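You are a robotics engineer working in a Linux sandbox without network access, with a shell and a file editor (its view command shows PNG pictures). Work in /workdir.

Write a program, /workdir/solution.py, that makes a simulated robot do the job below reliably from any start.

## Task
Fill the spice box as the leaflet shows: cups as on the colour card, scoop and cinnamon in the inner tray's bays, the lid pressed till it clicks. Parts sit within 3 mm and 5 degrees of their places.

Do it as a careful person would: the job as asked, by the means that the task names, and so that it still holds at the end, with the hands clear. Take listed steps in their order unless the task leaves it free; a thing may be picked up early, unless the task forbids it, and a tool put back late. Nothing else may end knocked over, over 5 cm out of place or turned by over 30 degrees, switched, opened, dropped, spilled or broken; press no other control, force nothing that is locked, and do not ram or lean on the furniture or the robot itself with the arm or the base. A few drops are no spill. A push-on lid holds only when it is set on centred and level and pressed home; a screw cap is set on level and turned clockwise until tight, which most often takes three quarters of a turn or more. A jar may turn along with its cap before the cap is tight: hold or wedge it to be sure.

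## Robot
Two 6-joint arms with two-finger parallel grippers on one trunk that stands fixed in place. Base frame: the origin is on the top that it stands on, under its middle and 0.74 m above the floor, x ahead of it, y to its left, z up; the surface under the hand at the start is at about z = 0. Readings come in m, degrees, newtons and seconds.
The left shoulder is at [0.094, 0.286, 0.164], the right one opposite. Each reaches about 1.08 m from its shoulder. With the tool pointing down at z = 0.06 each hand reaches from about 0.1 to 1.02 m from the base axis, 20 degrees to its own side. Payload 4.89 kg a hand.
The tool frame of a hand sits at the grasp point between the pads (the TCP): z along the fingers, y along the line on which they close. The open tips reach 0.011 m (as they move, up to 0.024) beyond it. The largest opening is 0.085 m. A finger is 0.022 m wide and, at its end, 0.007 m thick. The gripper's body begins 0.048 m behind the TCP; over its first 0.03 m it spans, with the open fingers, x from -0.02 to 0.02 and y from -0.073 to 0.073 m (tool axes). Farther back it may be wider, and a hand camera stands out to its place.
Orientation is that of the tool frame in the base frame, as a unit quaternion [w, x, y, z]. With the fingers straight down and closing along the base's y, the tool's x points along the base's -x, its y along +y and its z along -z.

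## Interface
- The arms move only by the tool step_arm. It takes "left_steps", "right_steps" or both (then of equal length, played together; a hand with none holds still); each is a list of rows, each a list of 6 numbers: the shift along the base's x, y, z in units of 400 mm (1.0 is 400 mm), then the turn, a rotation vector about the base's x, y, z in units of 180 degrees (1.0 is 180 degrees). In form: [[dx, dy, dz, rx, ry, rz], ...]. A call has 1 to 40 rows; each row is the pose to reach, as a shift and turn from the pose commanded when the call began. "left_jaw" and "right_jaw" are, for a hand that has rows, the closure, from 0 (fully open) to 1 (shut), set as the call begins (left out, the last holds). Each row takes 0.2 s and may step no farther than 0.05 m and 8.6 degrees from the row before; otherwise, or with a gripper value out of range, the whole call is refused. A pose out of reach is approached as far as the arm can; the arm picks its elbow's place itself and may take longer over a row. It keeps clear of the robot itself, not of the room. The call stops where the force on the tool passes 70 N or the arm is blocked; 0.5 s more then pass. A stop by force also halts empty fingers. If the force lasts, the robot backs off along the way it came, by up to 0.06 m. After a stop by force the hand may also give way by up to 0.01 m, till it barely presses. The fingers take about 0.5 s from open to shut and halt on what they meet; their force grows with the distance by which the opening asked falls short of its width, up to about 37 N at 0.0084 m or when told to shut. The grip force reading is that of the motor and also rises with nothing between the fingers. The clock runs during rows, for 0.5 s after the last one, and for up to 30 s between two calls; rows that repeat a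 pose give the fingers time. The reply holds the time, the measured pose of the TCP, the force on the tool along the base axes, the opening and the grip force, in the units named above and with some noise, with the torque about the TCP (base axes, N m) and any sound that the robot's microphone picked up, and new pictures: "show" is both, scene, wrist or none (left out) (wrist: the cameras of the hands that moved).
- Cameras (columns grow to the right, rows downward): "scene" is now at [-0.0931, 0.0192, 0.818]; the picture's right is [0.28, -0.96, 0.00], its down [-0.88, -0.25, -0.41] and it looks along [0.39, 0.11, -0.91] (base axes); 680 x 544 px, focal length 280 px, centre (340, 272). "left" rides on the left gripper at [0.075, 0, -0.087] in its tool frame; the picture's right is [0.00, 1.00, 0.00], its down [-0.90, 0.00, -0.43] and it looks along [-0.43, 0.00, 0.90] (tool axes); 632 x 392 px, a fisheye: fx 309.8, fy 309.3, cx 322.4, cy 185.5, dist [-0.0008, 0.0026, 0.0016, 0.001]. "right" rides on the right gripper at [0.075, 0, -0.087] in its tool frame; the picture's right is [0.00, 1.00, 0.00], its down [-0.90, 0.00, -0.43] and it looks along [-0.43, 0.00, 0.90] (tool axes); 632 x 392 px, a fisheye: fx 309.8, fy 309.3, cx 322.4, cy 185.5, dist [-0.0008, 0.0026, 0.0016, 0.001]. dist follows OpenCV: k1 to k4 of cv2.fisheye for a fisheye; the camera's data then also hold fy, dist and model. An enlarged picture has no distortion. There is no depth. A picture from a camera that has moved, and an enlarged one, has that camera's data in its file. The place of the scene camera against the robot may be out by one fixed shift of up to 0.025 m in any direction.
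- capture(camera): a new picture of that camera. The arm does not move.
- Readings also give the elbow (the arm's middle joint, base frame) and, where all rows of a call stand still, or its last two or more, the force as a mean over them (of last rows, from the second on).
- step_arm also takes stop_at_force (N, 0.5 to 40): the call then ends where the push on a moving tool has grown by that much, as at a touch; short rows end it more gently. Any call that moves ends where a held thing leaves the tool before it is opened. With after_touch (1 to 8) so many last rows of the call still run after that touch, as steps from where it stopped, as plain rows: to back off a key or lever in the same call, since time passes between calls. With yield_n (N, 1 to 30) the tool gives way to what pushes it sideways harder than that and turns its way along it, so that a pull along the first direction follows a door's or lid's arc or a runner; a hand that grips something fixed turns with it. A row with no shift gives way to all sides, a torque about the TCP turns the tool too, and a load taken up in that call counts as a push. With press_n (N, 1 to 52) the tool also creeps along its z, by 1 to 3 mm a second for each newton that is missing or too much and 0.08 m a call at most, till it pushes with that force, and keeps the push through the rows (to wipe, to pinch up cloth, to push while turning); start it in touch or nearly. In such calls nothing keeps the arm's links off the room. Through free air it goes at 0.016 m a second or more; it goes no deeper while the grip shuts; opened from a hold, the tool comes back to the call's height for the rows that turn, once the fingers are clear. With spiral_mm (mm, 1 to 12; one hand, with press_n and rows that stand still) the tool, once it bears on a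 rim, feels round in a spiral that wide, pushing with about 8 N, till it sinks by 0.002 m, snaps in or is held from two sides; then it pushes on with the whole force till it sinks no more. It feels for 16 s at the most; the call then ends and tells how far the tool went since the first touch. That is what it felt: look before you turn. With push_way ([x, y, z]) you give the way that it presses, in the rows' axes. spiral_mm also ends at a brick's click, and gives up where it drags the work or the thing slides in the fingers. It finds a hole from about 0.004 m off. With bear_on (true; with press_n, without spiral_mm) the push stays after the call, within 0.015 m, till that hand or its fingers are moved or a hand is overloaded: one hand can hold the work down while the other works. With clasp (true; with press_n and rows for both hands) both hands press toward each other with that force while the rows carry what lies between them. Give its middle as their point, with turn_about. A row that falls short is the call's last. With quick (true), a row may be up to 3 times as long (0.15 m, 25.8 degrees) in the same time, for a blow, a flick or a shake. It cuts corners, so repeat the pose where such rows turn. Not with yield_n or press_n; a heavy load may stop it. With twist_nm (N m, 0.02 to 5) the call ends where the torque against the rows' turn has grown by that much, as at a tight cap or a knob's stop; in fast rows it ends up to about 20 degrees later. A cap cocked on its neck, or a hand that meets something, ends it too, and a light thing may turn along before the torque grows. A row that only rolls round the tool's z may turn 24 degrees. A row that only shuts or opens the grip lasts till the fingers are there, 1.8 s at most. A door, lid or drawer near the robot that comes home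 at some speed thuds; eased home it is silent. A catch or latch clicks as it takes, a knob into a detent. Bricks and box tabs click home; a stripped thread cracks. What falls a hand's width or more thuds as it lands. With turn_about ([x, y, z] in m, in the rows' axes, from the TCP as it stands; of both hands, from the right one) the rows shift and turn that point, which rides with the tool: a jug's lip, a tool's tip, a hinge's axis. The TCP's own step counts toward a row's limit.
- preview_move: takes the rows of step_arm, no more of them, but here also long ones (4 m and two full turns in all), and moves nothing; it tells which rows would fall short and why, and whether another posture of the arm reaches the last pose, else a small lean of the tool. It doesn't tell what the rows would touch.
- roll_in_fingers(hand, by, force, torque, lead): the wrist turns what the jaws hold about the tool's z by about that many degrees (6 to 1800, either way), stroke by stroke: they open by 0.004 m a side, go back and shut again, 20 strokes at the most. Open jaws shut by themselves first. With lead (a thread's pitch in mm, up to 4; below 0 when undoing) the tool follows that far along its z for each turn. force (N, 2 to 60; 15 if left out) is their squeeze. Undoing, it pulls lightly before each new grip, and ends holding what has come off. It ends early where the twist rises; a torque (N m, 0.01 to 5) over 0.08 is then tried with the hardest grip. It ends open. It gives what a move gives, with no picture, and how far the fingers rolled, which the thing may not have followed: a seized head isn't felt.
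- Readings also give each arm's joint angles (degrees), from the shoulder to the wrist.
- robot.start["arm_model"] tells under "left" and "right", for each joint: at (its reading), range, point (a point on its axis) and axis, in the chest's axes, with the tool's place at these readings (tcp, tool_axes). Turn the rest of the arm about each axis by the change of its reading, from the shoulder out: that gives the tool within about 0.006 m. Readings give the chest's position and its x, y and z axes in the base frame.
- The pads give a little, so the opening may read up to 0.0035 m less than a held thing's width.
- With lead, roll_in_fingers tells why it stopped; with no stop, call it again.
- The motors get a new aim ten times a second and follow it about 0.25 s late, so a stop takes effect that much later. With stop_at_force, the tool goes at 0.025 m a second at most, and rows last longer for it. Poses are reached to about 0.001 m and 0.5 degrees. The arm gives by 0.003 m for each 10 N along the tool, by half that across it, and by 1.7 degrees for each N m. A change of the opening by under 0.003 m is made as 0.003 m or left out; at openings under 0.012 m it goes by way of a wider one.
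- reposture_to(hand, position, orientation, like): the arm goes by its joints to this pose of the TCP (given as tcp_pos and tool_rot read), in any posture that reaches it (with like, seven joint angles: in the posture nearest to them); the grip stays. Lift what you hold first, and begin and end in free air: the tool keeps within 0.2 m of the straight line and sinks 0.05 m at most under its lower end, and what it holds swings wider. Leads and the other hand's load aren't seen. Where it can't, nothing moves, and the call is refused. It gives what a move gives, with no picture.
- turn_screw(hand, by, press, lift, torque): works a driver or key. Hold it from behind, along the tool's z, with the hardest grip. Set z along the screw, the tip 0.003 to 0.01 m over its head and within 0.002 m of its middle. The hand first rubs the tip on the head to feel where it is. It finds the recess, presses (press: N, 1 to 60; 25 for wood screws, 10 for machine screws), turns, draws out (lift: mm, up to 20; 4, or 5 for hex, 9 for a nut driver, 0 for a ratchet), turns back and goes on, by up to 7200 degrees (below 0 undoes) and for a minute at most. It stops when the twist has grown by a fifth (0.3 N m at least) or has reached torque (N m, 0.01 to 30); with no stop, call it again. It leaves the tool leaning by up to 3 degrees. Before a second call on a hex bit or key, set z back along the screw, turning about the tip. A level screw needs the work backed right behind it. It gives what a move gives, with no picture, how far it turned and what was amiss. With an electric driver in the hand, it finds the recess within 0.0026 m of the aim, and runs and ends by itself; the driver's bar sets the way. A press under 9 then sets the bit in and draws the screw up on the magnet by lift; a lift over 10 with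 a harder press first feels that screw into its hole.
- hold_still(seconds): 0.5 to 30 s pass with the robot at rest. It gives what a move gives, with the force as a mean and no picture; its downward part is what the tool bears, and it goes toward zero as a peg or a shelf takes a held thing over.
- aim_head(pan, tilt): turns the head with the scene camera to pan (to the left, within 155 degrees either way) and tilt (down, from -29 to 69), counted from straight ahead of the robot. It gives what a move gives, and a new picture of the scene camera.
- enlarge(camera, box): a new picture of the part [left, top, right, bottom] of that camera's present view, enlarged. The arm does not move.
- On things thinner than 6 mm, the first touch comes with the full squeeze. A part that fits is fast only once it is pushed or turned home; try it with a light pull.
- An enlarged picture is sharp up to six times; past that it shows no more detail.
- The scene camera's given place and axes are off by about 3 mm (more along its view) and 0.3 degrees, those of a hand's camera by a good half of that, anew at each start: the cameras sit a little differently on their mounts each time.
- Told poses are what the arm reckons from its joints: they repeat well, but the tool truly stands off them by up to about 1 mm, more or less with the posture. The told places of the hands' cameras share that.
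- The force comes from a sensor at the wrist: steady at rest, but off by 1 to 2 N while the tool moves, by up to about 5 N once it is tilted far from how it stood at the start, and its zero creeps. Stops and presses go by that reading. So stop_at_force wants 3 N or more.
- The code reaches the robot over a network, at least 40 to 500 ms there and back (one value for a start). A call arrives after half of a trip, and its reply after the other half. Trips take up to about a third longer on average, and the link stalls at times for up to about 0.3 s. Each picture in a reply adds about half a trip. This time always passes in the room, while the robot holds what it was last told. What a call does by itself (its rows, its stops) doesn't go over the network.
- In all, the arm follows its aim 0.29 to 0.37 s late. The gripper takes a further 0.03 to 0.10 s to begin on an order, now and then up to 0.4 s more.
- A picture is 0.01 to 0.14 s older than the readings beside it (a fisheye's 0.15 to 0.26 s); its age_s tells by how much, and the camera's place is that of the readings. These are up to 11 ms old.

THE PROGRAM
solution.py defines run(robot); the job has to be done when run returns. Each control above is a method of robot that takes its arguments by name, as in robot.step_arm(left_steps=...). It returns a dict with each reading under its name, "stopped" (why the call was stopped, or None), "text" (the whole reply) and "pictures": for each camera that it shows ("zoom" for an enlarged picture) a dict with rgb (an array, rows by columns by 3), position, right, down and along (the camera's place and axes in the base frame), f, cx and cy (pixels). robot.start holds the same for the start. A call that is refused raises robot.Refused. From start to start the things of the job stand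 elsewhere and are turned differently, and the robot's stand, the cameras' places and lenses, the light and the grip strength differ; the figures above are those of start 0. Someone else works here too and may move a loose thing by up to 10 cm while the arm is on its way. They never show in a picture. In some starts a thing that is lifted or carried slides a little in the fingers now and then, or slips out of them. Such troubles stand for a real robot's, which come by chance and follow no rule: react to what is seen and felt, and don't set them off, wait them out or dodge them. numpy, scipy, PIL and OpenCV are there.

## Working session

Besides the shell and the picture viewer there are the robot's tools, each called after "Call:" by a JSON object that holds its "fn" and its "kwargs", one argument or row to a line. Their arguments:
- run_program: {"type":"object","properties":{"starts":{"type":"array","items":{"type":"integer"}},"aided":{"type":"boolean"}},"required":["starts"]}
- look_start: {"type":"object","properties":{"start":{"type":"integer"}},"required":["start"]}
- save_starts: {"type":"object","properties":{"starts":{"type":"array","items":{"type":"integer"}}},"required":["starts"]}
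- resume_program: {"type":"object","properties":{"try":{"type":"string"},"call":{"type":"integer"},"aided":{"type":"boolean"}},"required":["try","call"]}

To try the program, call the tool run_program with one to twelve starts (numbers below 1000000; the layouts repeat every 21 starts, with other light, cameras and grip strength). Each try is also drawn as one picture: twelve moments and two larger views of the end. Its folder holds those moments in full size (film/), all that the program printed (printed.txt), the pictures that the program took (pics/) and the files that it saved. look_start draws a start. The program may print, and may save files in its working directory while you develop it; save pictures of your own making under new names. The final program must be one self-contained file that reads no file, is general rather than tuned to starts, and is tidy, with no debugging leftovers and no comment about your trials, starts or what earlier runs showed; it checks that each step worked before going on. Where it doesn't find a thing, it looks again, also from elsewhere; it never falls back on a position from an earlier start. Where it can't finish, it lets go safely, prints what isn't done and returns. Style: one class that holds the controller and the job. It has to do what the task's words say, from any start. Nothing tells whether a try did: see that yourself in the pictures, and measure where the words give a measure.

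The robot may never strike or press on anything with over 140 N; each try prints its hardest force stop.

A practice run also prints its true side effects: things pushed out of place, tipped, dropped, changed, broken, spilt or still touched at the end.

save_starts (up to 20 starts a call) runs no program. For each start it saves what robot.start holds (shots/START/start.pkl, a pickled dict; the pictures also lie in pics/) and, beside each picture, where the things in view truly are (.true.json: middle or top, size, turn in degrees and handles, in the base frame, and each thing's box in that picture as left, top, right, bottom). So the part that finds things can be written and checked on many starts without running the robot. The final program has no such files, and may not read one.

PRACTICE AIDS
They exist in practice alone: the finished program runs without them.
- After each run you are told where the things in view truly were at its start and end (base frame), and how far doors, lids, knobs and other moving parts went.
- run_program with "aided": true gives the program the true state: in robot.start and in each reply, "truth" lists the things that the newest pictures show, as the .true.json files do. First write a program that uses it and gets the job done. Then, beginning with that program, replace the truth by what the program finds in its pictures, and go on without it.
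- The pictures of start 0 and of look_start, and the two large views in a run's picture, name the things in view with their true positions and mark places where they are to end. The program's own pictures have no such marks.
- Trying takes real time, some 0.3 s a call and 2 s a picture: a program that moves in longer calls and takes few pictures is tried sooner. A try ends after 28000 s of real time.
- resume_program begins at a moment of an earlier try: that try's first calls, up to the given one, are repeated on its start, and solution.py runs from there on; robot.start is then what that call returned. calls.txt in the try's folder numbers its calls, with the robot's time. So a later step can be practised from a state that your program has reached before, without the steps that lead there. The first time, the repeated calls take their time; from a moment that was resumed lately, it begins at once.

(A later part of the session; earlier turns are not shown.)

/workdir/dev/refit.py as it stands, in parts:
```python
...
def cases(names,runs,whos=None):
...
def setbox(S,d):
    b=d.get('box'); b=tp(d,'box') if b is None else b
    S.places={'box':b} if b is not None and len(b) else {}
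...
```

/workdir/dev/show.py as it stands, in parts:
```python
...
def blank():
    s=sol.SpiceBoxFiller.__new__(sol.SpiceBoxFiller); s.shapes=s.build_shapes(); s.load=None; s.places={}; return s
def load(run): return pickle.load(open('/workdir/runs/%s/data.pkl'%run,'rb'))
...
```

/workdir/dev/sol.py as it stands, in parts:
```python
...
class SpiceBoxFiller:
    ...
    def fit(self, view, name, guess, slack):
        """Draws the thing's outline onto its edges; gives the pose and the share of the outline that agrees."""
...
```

```bash
cd /workdir; cat dev/hook.py; cat dev/build.sh; cat dev/show.py; cat dev/refit.py; cat dev/recs.py; cat dev/t_box.py; ls runs dev
```

```text
# ---- dev harness (logging only)
import pickle, sys, traceback
_N={'salt':'salt cup','cardamom':'cardamom cup','chilli':'chilli cup','turmeric':'turmeric cup','cumin':'cumin cup','coriander':'coriander cup','mustard':'mustard seed cup','tray':'inner tray','cinnamon':'cinnamon bundle','scoop':'spice scoop','lid':'spice box lid','box':'spice box'}
_LOG=open('log.txt','w'); _REC=[]
def _f(p): return '['+' '.join(['%.4f'%x for x in p[:3]]+['%.0f'%x for x in p[3:5]])+']'
class _Rob:
    def __init__(s,r,o): s._r=r; s._o=o; s.start=r.start; s.Refused=r.Refused; s.n=0
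    def __getattr__(s,k):
        def call(**a):
            s.n+=1
            try: r=getattr(s._r,k)(**a)
            except s.Refused as e: s._o.log('REFUSED',k,str(e)[:200]); raise
            for t in r.get('truth') or []:
                o=s._o.true.get(t['name']); mine=s._o.held==t['name']
                if o and not mine and (np.abs(np.subtract(o['centre'],t['centre'])).max()>.0045 or abs(o['tilt']-t['tilt'])>4): s._o.log('  JUMP',t['name'],o['centre'],o['yaw'],'->',t['centre'],t['yaw'],'tilt',t['tilt'])
                s._o.true[t['name']]=t
                if mine and not s._o.load: s._o.held=None
            if k in('capture','enlarge'): s._o.lasttruth=r.get('truth')
            if k=='preview_move' and 'every row' not in r['text']: s._o.log('  preview',r['text'][:130].replace('\n',' '))
            if k=='step_arm':
                h='left' if 'left_steps' in a else 'right'
                if r['stopped']: s._o.log('  STOP',r['stopped'][:75],r[h+'_tcp_pos'],r[h+'_force'],r[h+'_gripper_width'])
                if r.get('heard'): s._o.log('  HEARD',r['heard'])
            return r
        return call
class Dev(SpiceBoxFiller):
    def __init__(s,robot):
        s.true={t['name']:t for t in robot.start.get('truth') or []}; s.held=None; s.rec={}; s.data=[]; s.lasttruth=None
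        super().__init__(_Rob(robot,s))
    def log(s,*a): print('%4d %6.1f'%(s.robot.n,s.reply['time']),*a,file=_LOG,flush=True)
    def rel(s,p):
        h=s.pose(s.hand); return (s.axes([0,0,0,h[3],0,0]).T@(p[:3]-h[:3])*1e3)
    def trel(s,n):
        t=s.tpose(n); return np.r_[s.rel(t),t[4]] if t is not None else np.full(4,np.nan)
    def set_down(s,target):
        l=s.load; n=l['name']; s.rec=dict(name=n,hand=s.hand,w=l['grip']['width'],target=target,yaw=l['hand'][3],seen=s.rel(l['thing']),held=s.trel(n),leave=s.carried(l['hand'],l['thing'],target),box=s.places['box'].copy(),tbox=s.tpose('box'))
        return super().set_down(target)
    def set_opening(s,o):
        n=s.load and s.load['name']
        if n: s.rec.update(down=s.trel(n),at=s.pose(s.hand),F=s.reply[s.hand+'_force'])
        super().set_opening(o)
        if n: s.rec.update(open=s.trel(n))
    def tpose(s,n):
        t=s.true.get(_N[n]); return None if t is None else np.array([*t['centre'][:2],t['foot_top_z'][0],t['yaw'],t['tilt'],0])
    def err(s,n,p):
        t=s.tpose(n)
        if t is None: return ''
        d=(p-t)[:3]*1e3
        return 'err(%.1f %.1f %.1f%s%s)'%(*d,' %.1fdeg'%s.wrap(p[3]-t[3],SYMMETRY[n]) if n in SYMMETRY else '',' TILT %d'%t[4] if t[4]>1 else '')
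    def view_of(s,p):
        v=super().view_of(p); v['id']=len(s.data); fr=sys._getframe(2)
        while fr.f_code.co_name in('look','look_into_box','<listcomp>','sight'): fr=fr.f_back
        s.data.append(dict({k:x for k,x in v.items() if k not in('log','rgb')},png=cv2.imencode('.png',p['rgb'],[cv2.IMWRITE_PNG_COMPRESSION,1])[1],truth=s.lasttruth,tag=fr.f_code.co_name,hand=s.hand,n=s.robot.n,fits=[],load=s.load and dict(s.load),box=s.places.get('box',np.zeros(0)).copy(),wood=None)); return v
    def fit(s,v,n,g,sl):
        p,q=super().fit(v,n,g,sl); fr=sys._getframe(1); fr=fr.f_back if fr.f_code.co_name=='measure' else fr; fr=fr.f_back if fr.f_code.co_name in('<listcomp>','sight') else fr; who=fr.f_code.co_name
        d=s.data[v['id']]; d['fits'].append((who,n,np.array(g),sl,p,q)); d['wood']=v['wood']
        if who!='calibrate' and not(who=='find' and v.get('model')=='fisheye') and not(who=='inspect' and q>.7 and np.abs(p-g)[:2].max()<.0004):
            s.log('  fit #%d'%v['id'],who,n,_f(p),'q %.2f'%q,'d(%.1f %.1f %.1f %.1f %.1f %.1f)'%(*(p-g)[:3]*1e3,*(p-g)[3:]),s.err(n,p),'col %.1f'%s.colour_miss(v,n,p))
        return p,q
    def calibrate(s):
        super().calibrate(); m=s.mount[s.hand]; s.log('calib',s.hand,(m[:3]*1e3).round(1),np.degrees(m[3:]).round(2),s.err('box',s.places['box']))
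    def pick(s,n,grip,take):
        s.log('PICK',n,s.hand,'w',grip['width'],_f(take)); ok=super().pick(n,grip,take); s.held=_N[n] if ok else None; s.log('  picked',ok,'w',s.reply[s.hand+'_gripper_width'],'dz %.1f'%((s.pose(s.hand)[2]-take[2])*1e3)); return ok
    def place(s,leave,spot):
        s.log('  to',_f(leave),'spot' if spot is not None else ''); ok=super().place(leave,spot)
        if not ok: s.log('  PLACE FAILED')
        return ok
    def locate(s,n): s.log('LOCATE',n); super().locate(n)
    def set_aside(s): s.log('SET ASIDE'); super().set_aside()
    def let_go(s):
        n=s.load['name']; s.log('  let go',_f(s.pose(s.hand)),'F',s.reply[s.hand+'_force'],'w',s.reply[s.hand+'_gripper_width']); super().let_go()
        r=s.rec; r.update(end=s.tpose(n),tbox2=s.tpose('box')); _REC.append(r); s.rec={}
        if 'seen' in r: s.log('  rel seen',r['seen'].round(1),'held',r['held'].round(1),'down',r['down'].round(1),'open',r['open'].round(1),'track',((r['at']-r['leave'])[:3]*1e3).round(1))
    def inspect(s):
        super().inspect(); s.log('  inspect',' '.join('%s(%.1f %.1f%s)'%(n[:4],*(s.places[n]-s.goal(n))[:2]*1e3,' %.1fd'%s.wrap((s.places[n]-s.goal(n))[3],SYMMETRY[n]) if n in SYMMETRY else '') for n in s.contents() if not s.covered(n)))
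    def move(s,h,st,pace=.04,**o):
        ok=super().move(h,st,pace,**o)
        if not ok and not s.reply['stopped']: s.log('  SHORT',_f(st[-1]),_f(s.pose(h)))
        return ok
def run(robot):
    d=Dev(robot)
    try: d.run()
    except Exception: traceback.print_exc(file=sys.stdout)
    pickle.dump(d.data,open('data.pkl','wb')); pickle.dump(_REC,open('rec.pkl','wb')); print('END tries',{k:v for k,v in d.tries.items() if v!=1})
cd /workdir; cat dev/sol.py dev/hook.py "$@" > solution.py; python -c "import ast;ast.parse(open('/workdir/solution.py').read())"
# usage: show.py run out cols id id ...   draws logged views with their fits
import sys,pickle,cv2,numpy as np
sys.path.insert(0,'/workdir/dev')
import sol
def blank():
    s=sol.SpiceBoxFiller.__new__(sol.SpiceBoxFiller); s.shapes=s.build_shapes(); s.load=None; s.places={}; return s
def load(run): return pickle.load(open('/workdir/runs/%s/data.pkl'%run,'rb'))
def view(d):
    v=dict(d); v['rgb']=cv2.imdecode(d['png'],1); v['log']=np.log(v['rgb'].astype(np.float32)+12); return v
def draw(s,v,fits,k=1.0):
    im=cv2.resize(v['rgb'][...,::-1].copy(),None,fx=k,fy=k,interpolation=cv2.INTER_CUBIC)
    for n,p in fits:
        pts=s.outline(v,n,p)[0]; vis=s.visible(v,pts)
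        for (x,y),o in zip(s.project(v,pts)*k,vis):
            cv2.circle(im,(int(x*16-8),int(y*16-8)),14,(255,0,255) if o else (255,128,0),-1,cv2.LINE_AA,4)
    cv2.putText(im,'#%d %s'%(v['id'],v['tag']),(4,16),0,.55,(0,0,255),2); return im
def sheet(ims,cols,out):
    h=max(i.shape[0] for i in ims); w=max(i.shape[1] for i in ims)
    S=np.zeros((h*-(-len(ims)//cols),w*cols,3),np.uint8)
    for j,i in enumerate(ims): S[j//cols*h:j//cols*h+i.shape[0],j%cols*w:j%cols*w+i.shape[1]]=i
    cv2.imwrite(out,S)
if __name__=='__main__':
    s=blank(); D=load(sys.argv[1]); ims=[]
    for i in sys.argv[4:]:
        v=view(D[int(i.rstrip('r'))]); ims.append(draw(s,v,[] if i[-1]=='r' else [(f[1],f[4]) for f in v['fits']][-9:],min(1,632/v['rgb'].shape[1])))
    sheet(ims,int(sys.argv[3]),sys.argv[2])
# refit.py names runs... : repeats logged fits with the present sol.py, prints errors against truth (box-relative where possible)
import sys,glob,os; sys.path.insert(0,'/workdir/dev')
import show,numpy as np,sol
N={'salt':'salt cup','cardamom':'cardamom cup','chilli':'chilli cup','turmeric':'turmeric cup','cumin':'cumin cup','coriander':'coriander cup','mustard':'mustard seed cup','tray':'inner tray','cinnamon':'cinnamon bundle','scoop':'spice scoop','lid':'spice box lid','box':'spice box'}
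def tp(d,n):
    for t in d['truth'] or []:
        if t['name']==N[n]: return np.array([*t['centre'][:2],t['foot_top_z'][0],t['yaw'],t['tilt'],0])
def cases(names,runs,whos=None):
    for r in runs:
        for p in sorted(glob.glob('/workdir/runs/'+r)):
            if not os.path.exists(p+'/data.pkl'): continue
            for d in show.load(os.path.basename(p)):
                fs=[f for f in d['fits'] if f[1] in names and (whos is None or f[0] in whos)]
                if fs:
                    v=show.view(d)
                    for f in fs: yield os.path.basename(p),d,v,f
def setbox(S,d):
    b=d.get('box'); b=tp(d,'box') if b is None else b
    S.places={'box':b} if b is not None and len(b) else {}
if __name__=='__main__':
    S=show.blank()
    for r,d,v,f in cases(sys.argv[1].split(','),sys.argv[2:]):
        t=tp(d,f[1]); setbox(S,d)
        if t is None or np.hypot(*(t-f[2])[:2])>.012: continue
        p,q=S.fit(v,f[1],f[2],f[3]); e=lambda p:'(%4.1f %4.1f %4.1f %4.1f)'%(*(p-t)[:3]*1e3,S.wrap(p[3]-t[3],sol.SYMMETRY[f[1]]) if f[1] in sol.SYMMETRY else 0)
        print(r,'#%d'%d['id'],f[0],f[1],'fish' if v.get('model')=='fisheye' else 'zoom','old q %.2f'%f[5],e(f[4]),'new q %.2f'%q,e(p),'col %.1f'%S.colour_miss(v,f[1],p))
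import pickle,glob,sys,numpy as np
np.set_printoptions(precision=1,suppress=True,linewidth=200)
R=[dict(r,run=p.split('/')[-2]) for g in sys.argv[1:] for p in sorted(glob.glob('/workdir/runs/'+g+'/rec.pkl')) for r in pickle.load(open(p,'rb')) if 'seen' in r and r['target'][2]>0]
def hf(r,v): a=np.radians(r['yaw']); return np.array([v[0]*np.cos(a)+v[1]*np.sin(a),-v[0]*np.sin(a)+v[1]*np.cos(a)])
C=[r for r in R if r['w']==.03]
for r in R:
    r['fin']=hf(r,((r['end']-r['tbox2'])-(r['target']-r['box']))[:2]*1e3); r['boxerr']=hf(r,(r['box']-r['tbox'])[:2]*1e3); r['track']=hf(r,(r['at']-r['leave'])[:2]*1e3)
def st(n,a): a=np.array(a); print('%-22s mean'%n,a.mean(0),'sd',a.std(0),'max',np.abs(a).max(0))
print(len(C),'cup placements, hand frame')
st('seen-held-boxerr',[(r['seen']-r['held'][:3])[:2]-r['boxerr'] for r in C]); st('boxerr',[r['boxerr'] for r in C]); st('seen',[r['seen'] for r in C]); st('tilt held',[r['held'][3:] for r in C])
st('down-held',[r['down']-r['held'] for r in C]); st('open-down',[r['open']-r['down'] for r in C]); st('track',[r['track'] for r in C]); st('final',[r['fin'] for r in C])
for r in R:
    if np.hypot(*r['fin'])>2.0 or r['w']!=.03: print(r['run'],r['name'],r['hand'],r['w'],'yaw %.0f'%r['yaw'],'fin',r['fin'],'seen',r['seen'],'held',r['held'],'down',r['down'],'open',r['open'],'trk',r['track'],'box',r['boxerr'],'F',r['F'])
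G=[r for r in C if abs(r['open'][1]-r['down'][1])<1]
for k in (0,.3,.5,.7,1): st('final+%.1f seen'%k,[r['fin']+k*r['seen'][:2] for r in G])
import sys; sys.path.insert(0,'/workdir/dev')
import show,refit,sol,numpy as np,collections
from scipy import ndimage
from multiprocessing import Pool
class T(sol.SpiceBoxFiller):
    def trace(self, view, name, pose, reach):
        points, normals, up = self.outline(view, name, pose)
        steps = np.arange(-reach - 0.002, reach + 0.0021, 0.0002)
        along = np.cross(normals, up)
        probes = points[:, None] + steps[:, None] * normals[:, None]
        profile = np.mean([self.sample(view, probes + aside * along[:, None]) for aside in (-0.001, 0, 0.001)], 0)
        g=-5*ndimage.gaussian_filter1d(profile,2.5,order=1,axis=1)
        fall=self.fn(g)
        fall *= ((fall > np.roll(fall, 1, 1)) & (fall >= np.roll(fall, -1, 1)) & (fall > 0) & (np.abs(steps) <= reach) & self.visible(view, probes))
        found = np.arange(len(points)), (fall * np.exp(-(steps / reach) ** 2)).argmax(1)
        planes = np.cross(probes[found] - view["position"], along)
        planes /= np.linalg.norm(planes, axis=1, keepdims=True)
        misses = (planes * (points - view["position"])).sum(1)
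        seen = self.visible(view, points)
        return points[seen], planes[seen], misses[seen], fall[found][seen]
m=np.array([-1,0,1.])
FN={'signed':lambda g:g@m,'abs':lambda g:abs(g@m),'norm':lambda g:np.hypot(g@m,.5*g[...,1]),'s+b':lambda g:np.hypot(np.maximum(g@m,0),.4*g[...,1])}
def one(run):
    S=T.__new__(T); S.shapes=S.build_shapes(); out=[]; rng=np.random.default_rng(0)
    for r,d,v,f in refit.cases(['box'],[run],('inspect','place')):
        t=refit.tp(d,'box'); tr=refit.tp(d,'tray'); refit.setbox(S,d); tray=tr is not None and tr[2]>.03 and np.hypot(*(tr-t)[:2])<.02
        if not tray and rng.random()<.6: continue
        S.fn=FN['signed']; ref=t.copy(); ref[3]=0
        if tray: ref[:2]+=(S.fit(v,'tray',tr,sol.STANDING)[0]-tr)[:2]
        else: ref[:2]=f[4][:2]
        g=ref+[*rng.normal(0,.0015,2),0,0,0,0]; w=ref+[*.02*S.heading(rng.uniform(0,360)),0,0,0,0]
        for k,fn in FN.items():
            S.fn=fn; p,q=S.fit(v,'box',g,sol.STANDING); out.append(((f[0],tray,k),(np.hypot(*(p-ref)[:2])*1e3,q,S.fit(v,'box',w,sol.STANDING)[1])))
    return out
import glob,os
A=collections.defaultdict(list)
for o in Pool().map(one,[os.path.basename(p) for p in glob.glob('/workdir/runs/019*')+glob.glob('/workdir/runs/017*')]):
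    for k,x in o: A[k].append(x)
for k in sorted(A): a=np.array(A[k]); print(k,len(a),'err med %.2f max %.2f | q min %.2f med %.2f | wrong q max %.2f'%(np.median(a[:,0]),a[:,0].max(),a[:,1].min(),np.median(a[:,1]),a[:,2].max()))
dev:
aided1.py
build.sh
collect.py
common.py
ds.py
exp.py
hook.py
mont.py
mot.py
per.py
recs.py
refit.py
show.py
sol.py
t_box.py
truth.py
vis.py
x_track.py

runs:
002_start1
003_start0
004_start0
005_start0
006_start0
007_start0
007_start1
007_start12
008_start0
009_start0
010_start0
011_start12
012_start0
013_start3
014_start1
014_start15
014_start8
014_start9
015_start1
016_start0
017_start0
017_start1
017_start12
017_start2
017_start3
017_start8
018_start3
019_start0
019_start1
019_start10
019_start11
019_start12
019_start3
019_start4
019_start5
019_start6
019_start7
019_start8
019_start9
```

View /workdir/start0/pics/000_scene.png

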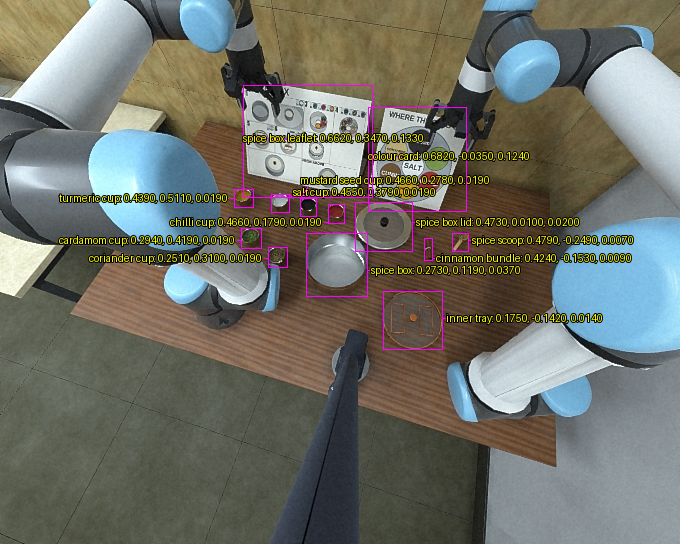

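```bash
cd /workdir; ls runs/019_start6 pics | head -120; cat runs/019_start6/log.txt | cut -c1-190 | tail -75
```

```text
pics:
a.png
b.png

runs/019_start6:
calls.txt
data.pkl
film
film.png
log.txt
pics
printed.txt
rec.pkl
solution.py
 195  336.3   fit #62 pick mustard [0.3969 0.4113 0.0001 -0 0] q 0.85 d(-0.1 0.6 0.1 -0.0 0.0 0.0) err(-1.1 0.3 0.1) col 1.4
 195  336.3   picked True w 0.0305 dz 1.2
 195  336.3   to [0.3312 -0.0009 0.0538 0 0] 
 198  343.6   fit #63 check_load mustard [0.3312 -0.0003 0.0897 -0 -0] q 0.88 d(-0.1 0.4 0.0 0.1 0.0 -0.0) err(-0.8 0.7 -0.3) col 1.7
 198  343.6   fit #63 place box [0.2720 -0.0006 0.0006 -0 0] q 0.91 d(-0.2 0.3 0.6 0.0 0.0 -0.0) err(-1.0 0.4 0.6) col 1.0
 201  352.4   let go [0.3309 -0.0014 0.0549 0 -0] F [-0.1, 0.0, 1.9] w 0.0305
 203  356.9   rel seen [ -0.5   0.8 -51. ] held [  0.3   0.1 -50.7   1. ] down [  1.1  -0.6 -50.9   1. ] open [  1.1  -0.6 -50.8   0. ] track [-0.7 -0.2 -0.1]
 208  361.9   fit #65 inspect box [0.2723 -0.0010 0.0004 -0 -0] q 1.00 d(0.3 -0.4 0.4 0.0 -0.0 -0.0) err(-0.7 -0.0 0.4) col 2.5
 208  361.9   fit #65 inspect mustard [0.3311 -0.0022 0.0040 -0 -0] q 0.79 d(-0.3 -1.2 0.0 0.0 -0.0 0.0) err(-0.9 -0.2 0.0) col 0.6
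 208  361.9   inspect salt(1.6 -1.3) card(0.3 -0.5) chil(-0.4 -1.3) turm(0.1 0.3) cumi(-1.0 0.3) cori(-0.1 0.0) must(-0.3 -1.2)
 210  361.9 PICK salt left w 0.03 [0.2739 -0.0023 0.0538 -30 0]
 212  367.0   fit #66 pick salt [0.2737 -0.0013 0.0041 0 -0] q 0.81 d(-0.2 1.0 0.1 -0.0 -0.0 -0.0) err(-0.3 0.7 0.1) col 0.7
 216  373.9   fit #67 pick salt [0.2740 -0.0003 0.0043 0 -0] q 0.60 d(0.3 1.1 0.3 0.0 -0.0 -0.0) err(-0.0 1.7 0.3) col 1.7
 216  373.9   picked True w 0.0305 dz 0.2
 216  373.9   to [0.2723 -0.0010 0.0538 -30 0] 
 219  378.4   fit #68 check_load salt [0.2707 -0.0017 0.0903 0 -0] q 0.88 d(-1.6 -0.7 0.3 -0.0 -0.0 -0.0) err(-2.3 1.3 0.3) col 1.7
 219  378.4   fit #68 place box [0.2717 -0.0003 0.0011 -0 -0] q 0.88 d(-0.6 0.8 1.1 0.0 -0.0 -0.0) err(-1.3 0.7 1.1) col 1.7
 222  387.1   let go [0.2730 -0.0013 0.0541 -30 -0] F [-0.2, 0.3, 1.1] w 0.0305
 224  391.6   rel seen [ -1.4   0.4 -49.7] held [  1.3   0.4 -50.    0. ] down [  0.7   0.8 -50.1   0. ] open [  0.7   0.8 -50.1   0. ] track [ 0.3 -0.   0.4]
 228  394.4   fit #70 inspect box [0.2724 -0.0009 0.0004 -0 -0] q 1.00 d(0.7 -0.6 0.4 -0.0 -0.0 -0.0) err(-0.6 0.1 0.4) col 2.5
 228  394.4   fit #70 inspect salt [0.2732 -0.0015 0.0036 -0 0] q 0.89 d(0.8 -0.6 -0.4 0.0 0.0 0.0) err(-0.8 -0.5 -0.4) col 0.4
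 228  394.4   inspect salt(0.8 -0.6) card(0.3 -0.5) chil(-0.4 -1.3) turm(0.1 0.2) cumi(-1.0 0.3) cori(-0.1 0.1) must(-0.3 -1.1)
 234  406.6   preview right hand would fall short: row 6, 7 (row 6: joint 6 at its end (1 is at the shoulder); short by 0.005 m and 72.0 degrees; anothe
 235  406.6   preview right hand would fall short: row 6, 7 (row 6: joint 6 at its end (1 is at the shoulder); short by 0.005 m and 92.0 degrees; anothe
 236  406.6   preview right hand would fall short: row 6, 7, 8 (row 6: joint 6 at its end (1 is at the shoulder); short by 0.004 m and 81.0 degrees; ano
 244  420.0 calib right [ 2.3  0.5 -2.1] [-0.02  0.07 -0.01] err(-0.7 0.1 0.0)
 246  420.0 PICK tray right w 0.021 [0.2082 -0.2213 0.0353 60 0]
 248  425.5   fit #77 pick tray [0.2051 -0.2249 0.0001 89 -0] q 0.89 d(-3.1 -3.7 0.1 0.3 -0.0 -0.0) err(-0.9 -0.9 0.1 0.3deg) col 2.0
 252  432.9   fit #78 pick tray [0.2052 -0.2250 0.0002 89 -0] q 0.84 d(0.1 -0.1 0.2 0.0 -0.0 0.0) err(-0.8 -1.0 0.2 0.4deg) col 1.5
 252  432.9   picked True w 0.0209 dz -0.4
 252  432.9   to [0.2724 -0.0009 0.0773 61 0] 
 255  439.0   fit #79 check_load tray [0.2725 -0.0006 0.0900 90 -0] q 0.79 d(-0.2 0.2 0.4 -0.0 -0.0 0.0) err(-0.5 -0.6 1.0 -0.3deg) col 1.7
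 258  446.1   let go [0.2723 -0.0004 0.0767 61 0] F [-0.1, -0.9, 2.9] w 0.0209
 260  450.3   rel seen [ -0.2   0.2 -34.5] held [  0.6  -0.  -35.5   0. ] down [  0.7  -0.4 -34.7   0. ] open [  0.8  -0.5 -34.6   0. ] track [-0.2  0.3  0.2]
 264  452.6   fit #81 inspect tray [0.2718 0.0000 0.0417 90 -0] q 0.97 d(-0.6 1.3 -0.3 0.2 -0.0 0.0) err(-1.2 0.0 -0.3 0.2deg) col 1.5
 264  452.6   inspect tray(-0.6 1.3 0.2d)
 266  452.6 PICK cinnamon right w 0.072 [0.4830 -0.3850 0.0220 -77 0]
 268  460.4   fit #82 pick cinnamon [0.4807 -0.3846 0.0001 13 -0] q 0.95 d(-2.4 0.4 0.1 -0.0 -0.0 0.0) err(-0.3 0.4 0.1 0.4deg) col 0.4
 272  467.9   fit #83 pick cinnamon [0.4806 -0.3847 0.0001 14 -0] q 0.88 d(-0.0 -0.1 0.1 0.1 -0.0 0.0) err(-0.4 0.3 0.1 0.5deg) col 0.6
 272  467.9   picked True w 0.072 dz -0.2
 272  467.9   to [0.3140 0.0002 0.0670 0 0] 
 275  475.4   fit #84 check_load cinnamon [0.3125 0.0010 0.0900 90 -0] q 0.95 d(-0.8 0.2 0.4 0.2 -0.0 0.0) err(-1.5 -0.0 -0.0 0.1deg) col 0.7
 275  475.4   fit #84 place box [0.2724 -0.0013 0.0005 -0 0] q 0.97 d(0.1 -0.1 0.5 0.0 0.0 -0.0) err(-0.6 -0.3 0.5) col 2.4
 278  480.5   STOP stopped in row 5 (right hand): the force on the tool changed by as much as  [0.3145, 0.0012, 0.067] [-0.2, -1.9, 1.7] 0.072
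 278  482.5   let go [0.3145 0.0012 0.0670 0 0] F [-0.2, -1.9, 1.7] w 0.072
 280  486.7   rel seen [ -0.9  -0.5 -21.4] held [  0.6  -0.5 -21.4   0. ] down [  0.5  -0.2 -22.    0. ] open [  0.5  -0.3 -22.    0. ] track [-0.5  0.4  0.6]
 285  491.8   fit #86 inspect cinnamon [0.3144 0.0009 0.0451 90 0] q 0.98 d(-0.0 0.6 0.1 -0.0 0.0 -0.0) err(-0.6 -0.1 0.1 0.2deg) col 0.7
 285  491.8   inspect tray(-0.6 1.3 0.2d) cinn(0.0 0.6 -0.0d)
 286  491.8   preview right hand would fall short: row 5, 6 (row 5: the arm would meet the robot's body; short by 0.008 m and 0.0 degrees; no clear post
 288  491.8 PICK scoop right w 0.012 [0.2474 -0.3489 0.0327 3 15]
 290  498.3   fit #87 pick scoop [0.2345 -0.3485 0.0003 3 0] q 1.00 d(-2.4 0.9 0.3 0.7 0.0 -0.0) err(-0.5 -0.5 0.3 0.4deg) col 0.5
 294  505.8   fit #88 pick scoop [0.2347 -0.3488 0.0003 3 0] q 1.00 d(0.2 -0.3 0.3 0.1 0.0 0.0) err(-0.3 -0.8 0.3 0.5deg) col 2.1
 294  505.8   picked True w 0.012 dz -0.9
 294  505.8   to [0.2300 -0.0105 0.0777 -90 15] 
 297  512.7   fit #89 check_load scoop [0.2299 -0.0004 0.0907 -90 0] q 1.00 d(-0.3 -0.7 0.2 0.1 0.0 -0.0) err(-1.1 -0.4 0.7 0.1deg) col 2.7
 297  512.7   fit #89 place box [0.2733 -0.0008 0.0002 -0 -0] q 0.64 d(0.5 0.3 0.2 -0.0 -0.0 -0.0) err(0.3 0.2 0.2) col 5.6
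 300  517.7   STOP stopped in row 5 (right hand): the force on the tool changed by as much as  [0.2315, -0.0092, 0.077] [0.4, -0.2, 1.1] 0.012
 300  519.9   let go [0.2315 -0.0092 0.0770 -90 15] F [0.4, -0.2, 1.1] w 0.012
 302  524.1   rel seen [ -9.5  -1.2 -31.6] held [ -9.9  -0.1 -32.3   0. ] down [ -9.2  -0.5 -32.    0. ] open [ -9.2  -0.5 -32.    0. ] track [-0.  -0.   0.4]
 307  531.3   fit #91 inspect box [0.2730 -0.0008 -0.0003 -0 -0] q 0.67 d(-0.4 -0.0 -0.3 0.0 -0.0 -0.0) err(-0.0 0.2 -0.3) col 4.2
 307  531.3   inspect tray(-0.8 1.2 0.2d) cinn(0.0 0.6 0.0d) scoo(0.0 0.2 -2.0d)
 309  531.3 PICK lid right w 0.028 [0.4742 -0.1378 0.0447 45 0]
 311  537.0   fit #92 pick lid [0.4724 -0.1400 -0.0001 -0 -0] q 1.00 d(-1.8 -2.1 -0.1 -0.0 -0.0 0.0) err(-0.6 0.0 -0.1) col 1.0
 315  544.2   fit #93 pick lid [0.4724 -0.1404 0.0000 -0 -0] q 0.95 d(-0.1 -0.4 0.0 -0.0 -0.0 0.0) err(-0.6 -0.4 0.0) col 1.1
 315  544.2   picked True w 0.0276 dz 0.1
 315  544.2   to [0.2730 -0.0008 0.1077 45 0] 
 318  550.2   fit #94 check_load lid [0.2726 -0.0018 0.0907 -0 0] q 0.82 d(0.5 -0.2 -0.1 -0.4 -0.0 0.0) err(-0.4 0.2 0.7) col 1.3
 321  554.5   STOP stopped in row 5 (right hand): the force on the tool changed by as much as  [0.2733, -0.0009, 0.1081] [-0.8, -1.8, 0.8] 0.0276
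 321  556.8   let go [0.2733 -0.0009 0.1081 45 -1] F [-0.8, -1.8, 0.8] w 0.0276
 323  560.6   rel seen [ -0.3   0.  -44.9] held [ -0.1  -0.4 -45.6   1. ] down [  1.1   0.1 -45.1   0. ] open [  1.1   0.1 -45.    0. ] track [0.4 0.  0.2]
 327  563.1   fit #96 inspect lid [0.2737 -0.0006 0.0631 -0 -0] q 0.93 d(0.7 0.1 0.1 -0.0 -0.0 -0.0) err(-0.3 -0.6 0.1) col 0.6
 327  563.1   inspect lid(0.7 0.1)
 330  568.5   STOP stopped in row 4 (right hand): the force on the tool changed by as much as  [0.2741, -0.0003, 0.1272] [-0.2, -2.2, 0.8] 0.0
 332  573.5   HEARD snap
 333  578.4   SHORT [0.2743 0.0000 0.1700 63 0] [0.2741 -0.0012 0.1547 63 0]
```

```bash
cd /workdir; cat > dev/t_box2.py <<'E'
import sys; sys.path.insert(0,'/workdir/dev')
import show,refit,sol,numpy as np
S=show.blank(); np.set_printoptions(precision=1,suppress=True)
for r,d,v,f in refit.cases(['box'],['019*','017*'],('inspect','place')):
    t=refit.tp(d,'box'); tr=refit.tp(d,'tray'); refit.setbox(S,d)
    if tr is None or tr[2]<.03 or np.hypot(*(tr-t)[:2])>.02: continue
    p,q=S.fit(v,'tray',tr*[1,1,1,1,0,0],sol.STANDING)
    print(r,d['id'],f[0],'box err',(f[4]-t)[:3]*1e3,'q %.2f'%f[5],'| tray err',(p-tr)[:3]*1e3,'q %.2f'%q,'true tray-box',(tr-t)[:3]*1e3,tr[3:5])
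E
python dev/t_box2.py
```

```text
019_start10 80 inspect box err [ 1.1 -0.6 -0.2] q 0.79 | tray err [ 0.5 -0.7 -0.4] q 0.95 true tray-box [ 1.  1. 42.] [90.  0.]
019_start12 74 inspect box err [-0.5  0.7 -0.5] q 0.74 | tray err [-0.9  0.4 -0.8] q 0.99 true tray-box [ 1.  0. 42.] [90.  0.]
019_start12 83 place box err [-5.  -2.1 -0.1] q 0.55 | tray err [-0.8  0.3  0.5] q 0.64 true tray-box [ 1.  0. 42.] [90.  0.]
019_start12 85 inspect box err [-0.1  0.8  0. ] q 0.72 | tray err [-0.8  0.5  0. ] q 0.96 true tray-box [ 1.  0. 42.] [90.  0.]
019_start12 88 place box err [-1.   0.9  1.2] q 0.89 | tray err [-1.6  0.6  0.3] q 0.68 true tray-box [ 1.  0. 42.] [90.  0.]
019_start12 90 inspect box err [-0.1  0.9 -0.2] q 0.72 | tray err [-0.8  0.6 -0.2] q 0.95 true tray-box [ 1.  0. 42.] [90.  0.]
019_start12 93 place box err [ 1.5  1.2 -0.3] q 0.66 | tray err [-0.8 -0.2  0.3] q 0.82 true tray-box [ 1.  0. 42.] [90.  0.]
019_start12 95 inspect box err [-0.1  0.6 -0.2] q 0.68 | tray err [-0.9  0.4 -0.1] q 0.94 true tray-box [ 1.  0. 42.] [90.  0.]
019_start12 98 place box err [ 2.   2.8 -0.1] q 0.47 | tray err [-1.2  0.2  0.5] q 0.71 true tray-box [ 1.  0. 42.] [90.  0.]
019_start3 80 inspect box err [ 0.2  0.3 -0.3] q 0.71 | tray err [-0.6  0.8 -0.6] q 0.96 true tray-box [ 1. -1. 42.] [-90.   0.]
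019_start3 83 place box err [-3.7 -0.9  0.2] q 0.49 | tray err [-0.5  0.4  0.2] q 0.67 true tray-box [ 1. -1. 42.] [-90.   0.]
019_start4 84 inspect box err [ 0.6 -1.4 -0.1] q 0.68 | tray err [-0.3 -1.2 -0.5] q 0.98 true tray-box [ 1.  0. 42.] [-90.   0.]
019_start4 87 place box err [-0.1 -1.4  0.5] q 0.92 | tray err [-1.4 -1.3 -0.5] q 0.71 true tray-box [ 1.  0. 42.] [-90.   0.]
019_start4 89 inspect box err [ 0.7 -1.6 -0.2] q 0.64 | tray err [-0.4 -1.4 -0.6] q 0.96 true tray-box [ 1.  0. 42.] [-90.   0.]
019_start4 92 place box err [-0.  -1.3  0.7] q 0.92 | tray err [-1.4 -1.2 -0.6] q 0.74 true tray-box [ 1.  0. 42.] [-90.   0.]
019_start4 94 inspect box err [ 0.6 -1.5 -0.1] q 0.66 | tray err [-0.5 -1.4 -0.4] q 0.97 true tray-box [ 1.  0. 42.] [-90.   0.]
019_start4 97 place box err [ 0.1 -1.4  0.4] q 0.93 | tray err [-1.2 -1.3 -0.6] q 0.73 true tray-box [ 1.  0. 42.] [-90.   0.]
019_start4 99 inspect box err [ 0.8 -1.4 -0.2] q 0.67 | tray err [-0.3 -1.2 -0.6] q 0.97 true tray-box [ 1.  0. 42.] [-90.   0.]
019_start6 81 inspect box err [-0.6 -0.2 -0.2] q 0.78 | tray err [-1.2  0.  -0.3] q 0.95 true tray-box [ 0.  1. 42.] [90.  0.]
019_start6 84 place box err [-0.6 -0.3  0.5] q 0.97 | tray err [-1.5 -0.2 -0.2] q 0.65 true tray-box [ 0.  1. 42.] [90.  0.]
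019_start6 86 inspect box err [-0.2 -0.1 -0.3] q 0.74 | tray err [-0.8  0.2 -0.3] q 0.96 true tray-box [ 0.  1. 42.] [90.  0.]
019_start6 89 place box err [0.3 0.2 0.2] q 0.64 | tray err [-1.   0.5  0.4] q 0.78 true tray-box [ 0.  1. 42.] [90.  0.]
019_start6 91 inspect box err [-0.   0.2 -0.3] q 0.67 | tray err [-0.8  0.5 -0.2] q 0.96 true tray-box [ 0.  1. 42.] [90.  0.]
017_start2 164 inspect box err [ 1.5 -1.3 -0. ] q 0.72 | tray err [ 1.4 -1.2 -0.3] q 0.97 true tray-box [ 1. -1. 42.] [90.  0.]
017_start2 167 place box err [ 1.  -1.1  0.9] q 0.99 | tray err [ 0.5 -0.9 -0.1] q 0.70 true tray-box [ 1. -1. 42.] [90.  0.]
017_start2 169 inspect box err [ 1.4 -1.  -0.1] q 0.69 | tray err [ 1.1 -1.  -0.4] q 0.95 true tray-box [ 1. -1. 42.] [90.  0.]
017_start2 172 place box err [ 2.4 -0.2  0.9] q 0.61 | tray err [ 0.7 -0.6 -0.1] q 0.65 true tray-box [ 1. -1. 42.] [90.  0.]
017_start2 174 inspect box err [ 1.  -0.6 -0.5] q 0.67 | tray err [ 0.8 -0.6 -0.7] q 0.95 true tray-box [ 1. -1. 42.] [90.  0.]
```

```bash
cd /workdir; python dev/show.py 019_start12 pics/a.png 3 82r 83r 84r 85r 93r 98r
```

```text
(no output)
```

View /workdir/pics/a.png

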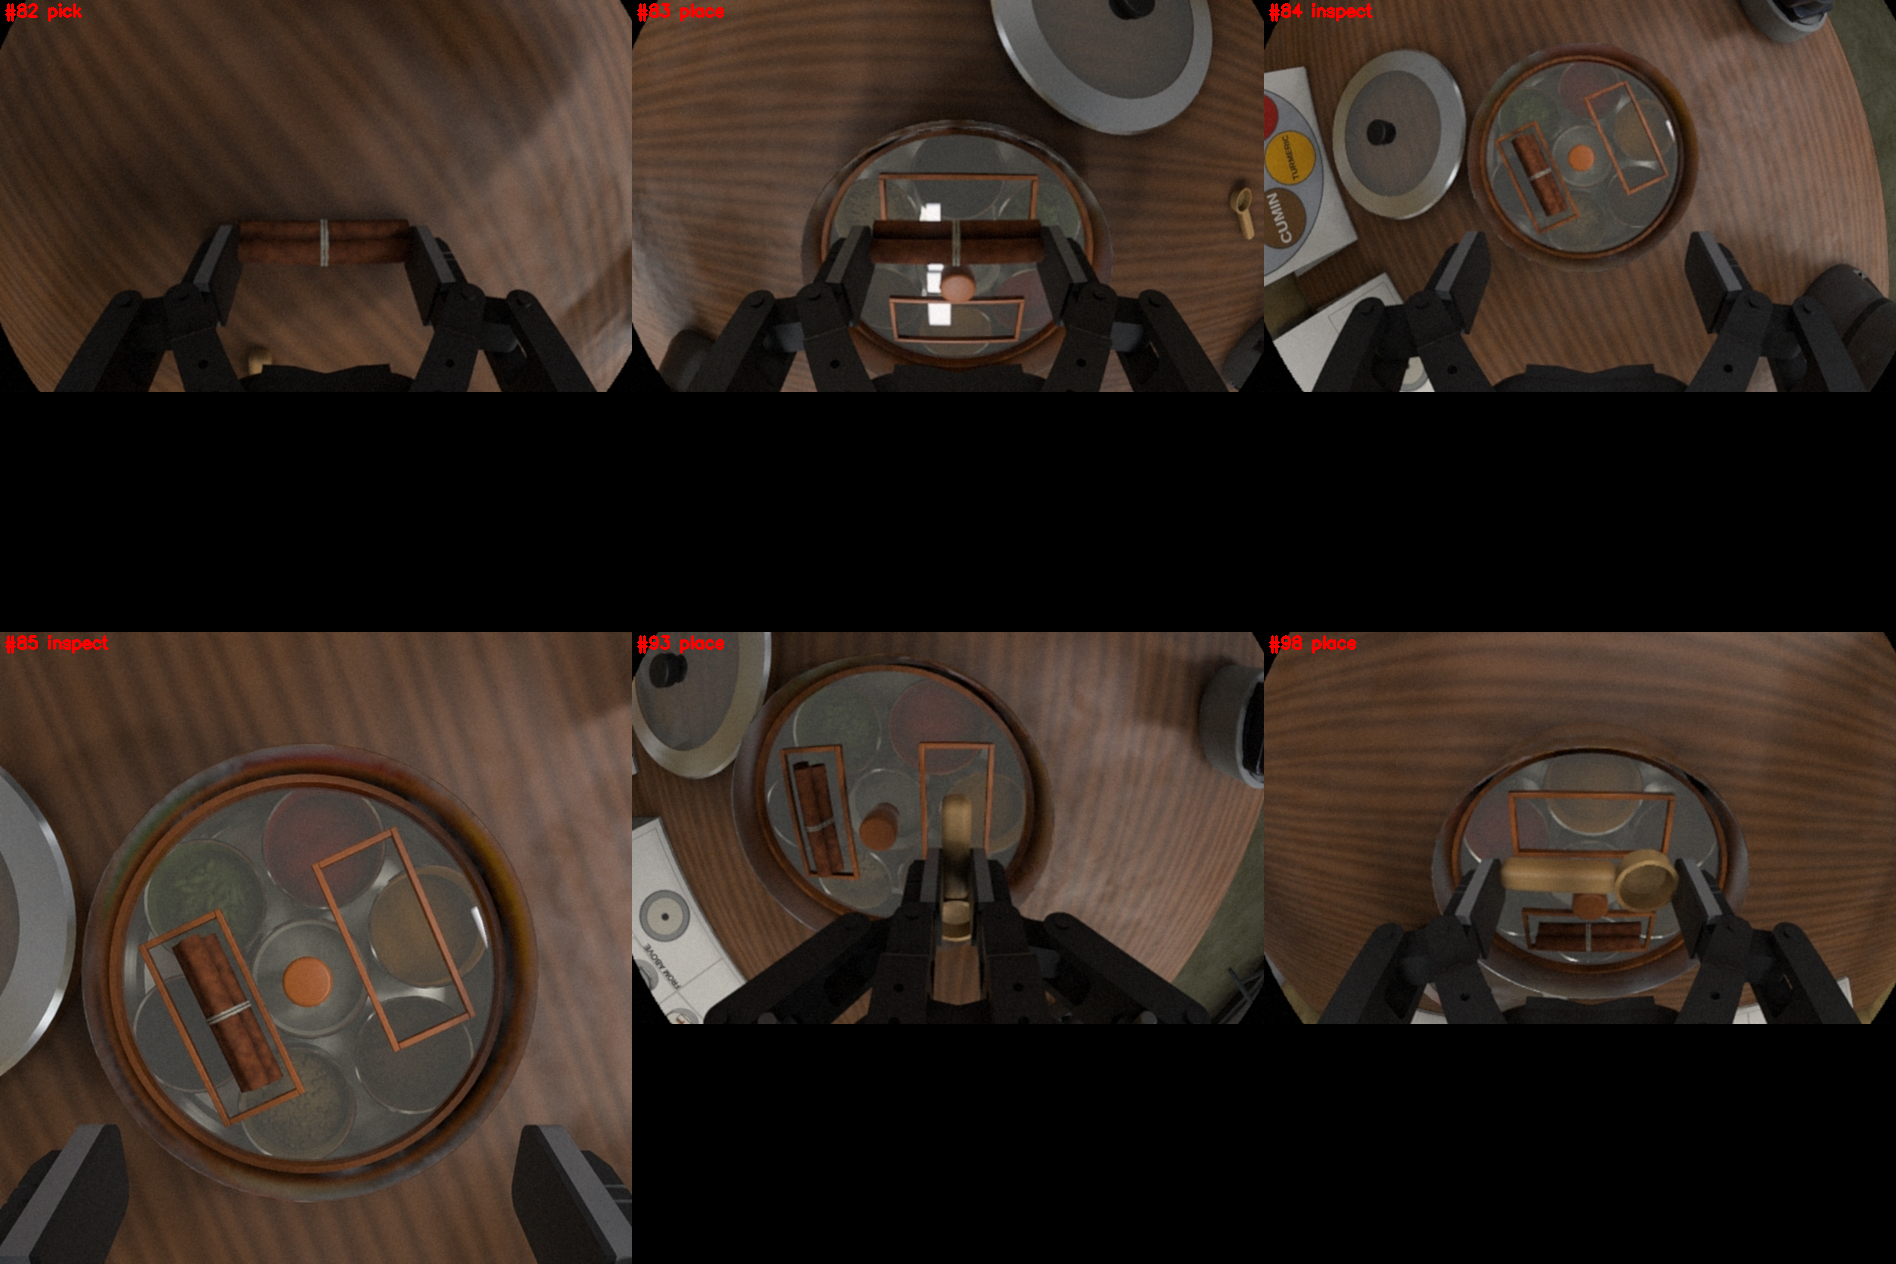

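```bash
cd /workdir; cat > dev/t_rel.py <<'E'
import pickle,glob,sys,numpy as np
np.set_printoptions(precision=1,suppress=True,linewidth=200)
R=[dict(r,run=p.split('/')[-2]) for g in sys.argv[1:] for p in sorted(glob.glob('/workdir/runs/'+g+'/rec.pkl')) for r in pickle.load(open(p,'rb')) if 'seen' in r and r['w']==.03]
A=np.array([[r['F'][2],r['at'][2]*1e3-r['target'][2]*1e3,(r['at']-r['leave'])[2]*1e3,r['seen'][2],r['held'][2],r['down'][2],np.hypot(*(r['open']-r['down'])[:2]),np.hypot(*(r['held']-r['down'])[:2])] for r in R])
print('F, tcp z over seat, track z, seen z, held z, down z, drag on open, shift on down')
for a in A[np.argsort(A[:,5])][::1]: print(a,end='  ' if 0 else '\n') if a[6]>1.2 or np.random.rand()<.25 else 0
print(len(A),(A[:,6]>1.2).sum())
E
python dev/t_rel.py '019*'
```

```text
F, tcp z over seat, track z, seen z, held z, down z, drag on open, shift on down
[  2.4  50.3   0.4 -49.9 -50.6 -50.3   0.1   0.6]
[   0.3   50.    -0.  -135.6  -49.6  -50.     0.     0.7]
[  0.7  49.9   0.3 -49.6 -49.9 -49.9   0.2   0.8]
[  3.4  49.8   0.2 -49.6 -49.9 -49.8   0.1   0.7]
[  2.3  49.8   0.3 -49.5 -50.1 -49.8   1.6   0.6]
[  2.4  49.8  -0.3 -50.1 -51.2 -49.8   0.1   0.8]
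[  0.7  49.7  -0.1 -49.8 -50.2 -49.7   0.3   1.1]
[  0.2  49.7   0.1 -49.6 -49.3 -49.7   1.    0.4]
[  2.   49.6   0.1 -49.5 -50.3 -49.6   0.    0.9]
[  1.5  49.6   0.1 -49.5 -49.9 -49.6   1.    1.2]
[  3.2  49.5   0.6 -48.9 -50.  -49.5   2.1   0.6]
[  0.2  49.5   0.6 -48.9 -49.6 -49.5   1.    0.5]
[  3.6  49.4   0.2 -49.2 -49.9 -49.4   3.3   0.2]
[  2.7  49.4   0.5 -48.9 -50.5 -49.4   3.7   0.6]
[  2.3  49.4   0.4 -49.  -49.5 -49.4   1.6   0.4]
[  1.4  49.3   0.3 -49.  -48.9 -49.3   1.9   0.6]
[  2.6  49.2   0.2 -49.  -49.7 -49.2   3.6   0.5]
[  1.9  49.2   0.7 -48.4 -49.4 -49.2   2.4   0.6]
[  2.2  49.1   0.2 -48.9 -49.4 -49.1   3.6   0.2]
[  0.3  49.1  -0.  -49.1 -50.2 -49.1   0.1   0.1]
[  2.5  49.1   0.1 -49.  -49.6 -49.1   5.    0.4]
[  2.8  48.9   0.5 -48.4 -49.4 -48.9   3.8   0.4]
[  1.5  48.9   0.1 -48.8 -49.3 -48.9   4.1   0.7]
[  3.4  48.9  -0.3 -49.2 -50.1 -48.9   0.1   0.9]
[  2.6  48.9   0.4 -48.5 -49.2 -48.9   3.6   0.8]
80 13
```

```bash
cd /workdir; python dev/refit.py scoop '019*' '017_start2' | grep -v ' find ' ; grep -n "scoop\|inspect tray" runs/019_start12/log.txt | cut -c1-200 | tail -30
```

```text
019_start12 #91 pick scoop fish old q 0.93 ( 0.1  0.5  0.2 -0.4) new q 0.93 ( 0.1  0.5  0.2 -0.4) col 0.6
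019_start12 #92 pick scoop fish old q 0.71 (-2.9 -1.5  0.1  0.1) new q 0.71 (-2.9 -1.5  0.1  0.1) col 0.9
019_start12 #93 check_load scoop fish old q 0.59 (-3.7 -2.7  0.5  4.0) new q 0.59 (-3.7 -2.7  0.5  4.0) col 1.8
019_start12 #95 inspect scoop zoom old q 0.90 (-1.2  1.1  0.0 -1.9) new q 0.90 (-1.2  1.1  0.0 -1.9) col 0.4
019_start12 #96 pick scoop fish old q 0.81 ( 0.7  1.5  0.1  1.7) new q 0.81 ( 0.7  1.5  0.1  1.7) col 0.3
019_start12 #97 pick scoop fish old q 0.76 ( 0.3  1.3  0.1  1.2) new q 0.76 ( 0.3  1.3  0.1  1.2) col 0.4
019_start12 #98 check_load scoop fish old q 0.65 (-1.0  1.3  0.5 -2.5) new q 0.65 (-1.0  1.3  0.5 -2.5) col 0.6
019_start6 #87 pick scoop fish old q 1.00 (-0.5 -0.5  0.3  0.4) new q 1.00 (-0.5 -0.5  0.3  0.4) col 0.5
019_start6 #88 pick scoop fish old q 1.00 (-0.3 -0.8  0.3  0.5) new q 1.00 (-0.3 -0.8  0.3  0.5) col 2.1
019_start6 #89 check_load scoop fish old q 1.00 (-1.1 -0.4  0.7  0.1) new q 1.00 (-1.1 -0.4  0.7  0.1) col 2.7
019_start6 #91 inspect scoop zoom old q 0.87 (-1.0  0.5  0.0 -1.7) new q 0.87 (-1.0  0.5  0.0 -1.7) col 0.3
017_start2 #170 pick scoop fish old q 0.87 (-0.0 -0.5 -0.1 -0.3) new q 1.00 (-0.2 -0.8  0.2 -0.7) col 0.5
017_start2 #171 pick scoop fish old q 0.69 (-0.5  0.5 -0.2 -0.8) new q 0.78 ( 0.4 -1.3  0.2 -1.2) col 1.1
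017_start2 #172 check_load scoop fish old q 0.57 ( 1.7 -0.3  0.4 -3.1) new q 0.73 (-0.1 -0.7  0.5 -1.7) col 0.5
017_start2 #174 inspect scoop zoom old q 0.52 (-0.6 -0.7 -0.1 -3.0) new q 0.90 ( 0.3 -0.7  0.0 -1.5) col 0.6
1:   5    8.3   fit #1 find scoop [0.3069 -0.2265 0.0000 223 -0] q 0.96 d(1.5 0.5 0.0 2.1 -0.0 0.0) err(0.9 -2.5 0.0 0.4deg) col 0.5
129: 253  347.6   fit #74 inspect tray [0.2921 0.0774 0.0412 90 0] q 0.99 d(0.6 -0.3 -0.8 0.1 0.0 0.0) err(-0.9 0.4 -0.8 0.1deg) col 1.4
130: 253  347.6   inspect tray(0.6 -0.3 0.1d)
146: 289  397.9   inspect tray(0.4 -0.3 -0.3d) cinn(-3.7 -2.0 0.4d)
158: 309  422.8   inspect tray(0.3 -0.3 -0.3d) cinn(0.1 -0.2 1.3d)
159: 311  422.8 PICK scoop right w 0.012 [0.3033 -0.2300 0.0307 43 0]
160: 313  426.8   fit #91 pick scoop [0.3061 -0.2235 0.0002 223 0] q 0.93 d(-0.9 3.0 0.2 -0.8 0.0 -0.0) err(0.1 0.5 0.2 -0.4deg) col 0.6
161: 317  433.0   fit #92 pick scoop [0.3031 -0.2255 0.0001 222 -0] q 0.71 d(-2.9 -2.0 0.1 -0.5 -0.0 -0.0) err(-2.9 -1.5 0.1 0.1deg) col 0.9
164: 320  438.4   fit #93 check_load scoop [0.2473 0.0783 0.0895 -86 0] q 0.59 d(-2.7 0.3 -0.0 4.3 0.0 0.0) err(-3.7 -2.7 0.5 4.0deg) col 1.8
170: 329  449.8   fit #95 inspect scoop [0.2538 0.0811 0.0450 -96 0] q 0.90 d(3.8 3.5 0.0 -5.6 0.0 -0.0) err(-1.2 1.1 0.0 -1.9deg) col 0.4
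171: 329  449.8   inspect tray(0.3 -0.3 -0.3d) cinn(0.1 -0.3 1.3d) scoo(3.8 3.6 -5.7d)
172: 331  449.8 PICK scoop right w 0.074 [0.2538 0.0811 0.0659 -6 0]
173: 333  454.0   fit #96 pick scoop [0.2557 0.0815 0.0451 -92 0] q 0.81 d(1.9 0.3 0.1 3.6 0.0 0.0) err(0.7 1.5 0.1 1.7deg) col 0.3
174: 337  459.2   fit #97 pick scoop [0.2553 0.0833 0.0451 -93 0] q 0.76 d(-0.4 1.9 0.1 -0.5 0.0 0.0) err(0.3 1.3 0.1 1.2deg) col 0.4
177: 340  462.4   fit #98 check_load scoop [0.2490 0.0763 0.0895 -94 -0] q 0.65 d(-1.3 -0.1 0.1 -4.2 0.0 0.0) err(-1.0 1.3 0.5 -2.5deg) col 0.6
```

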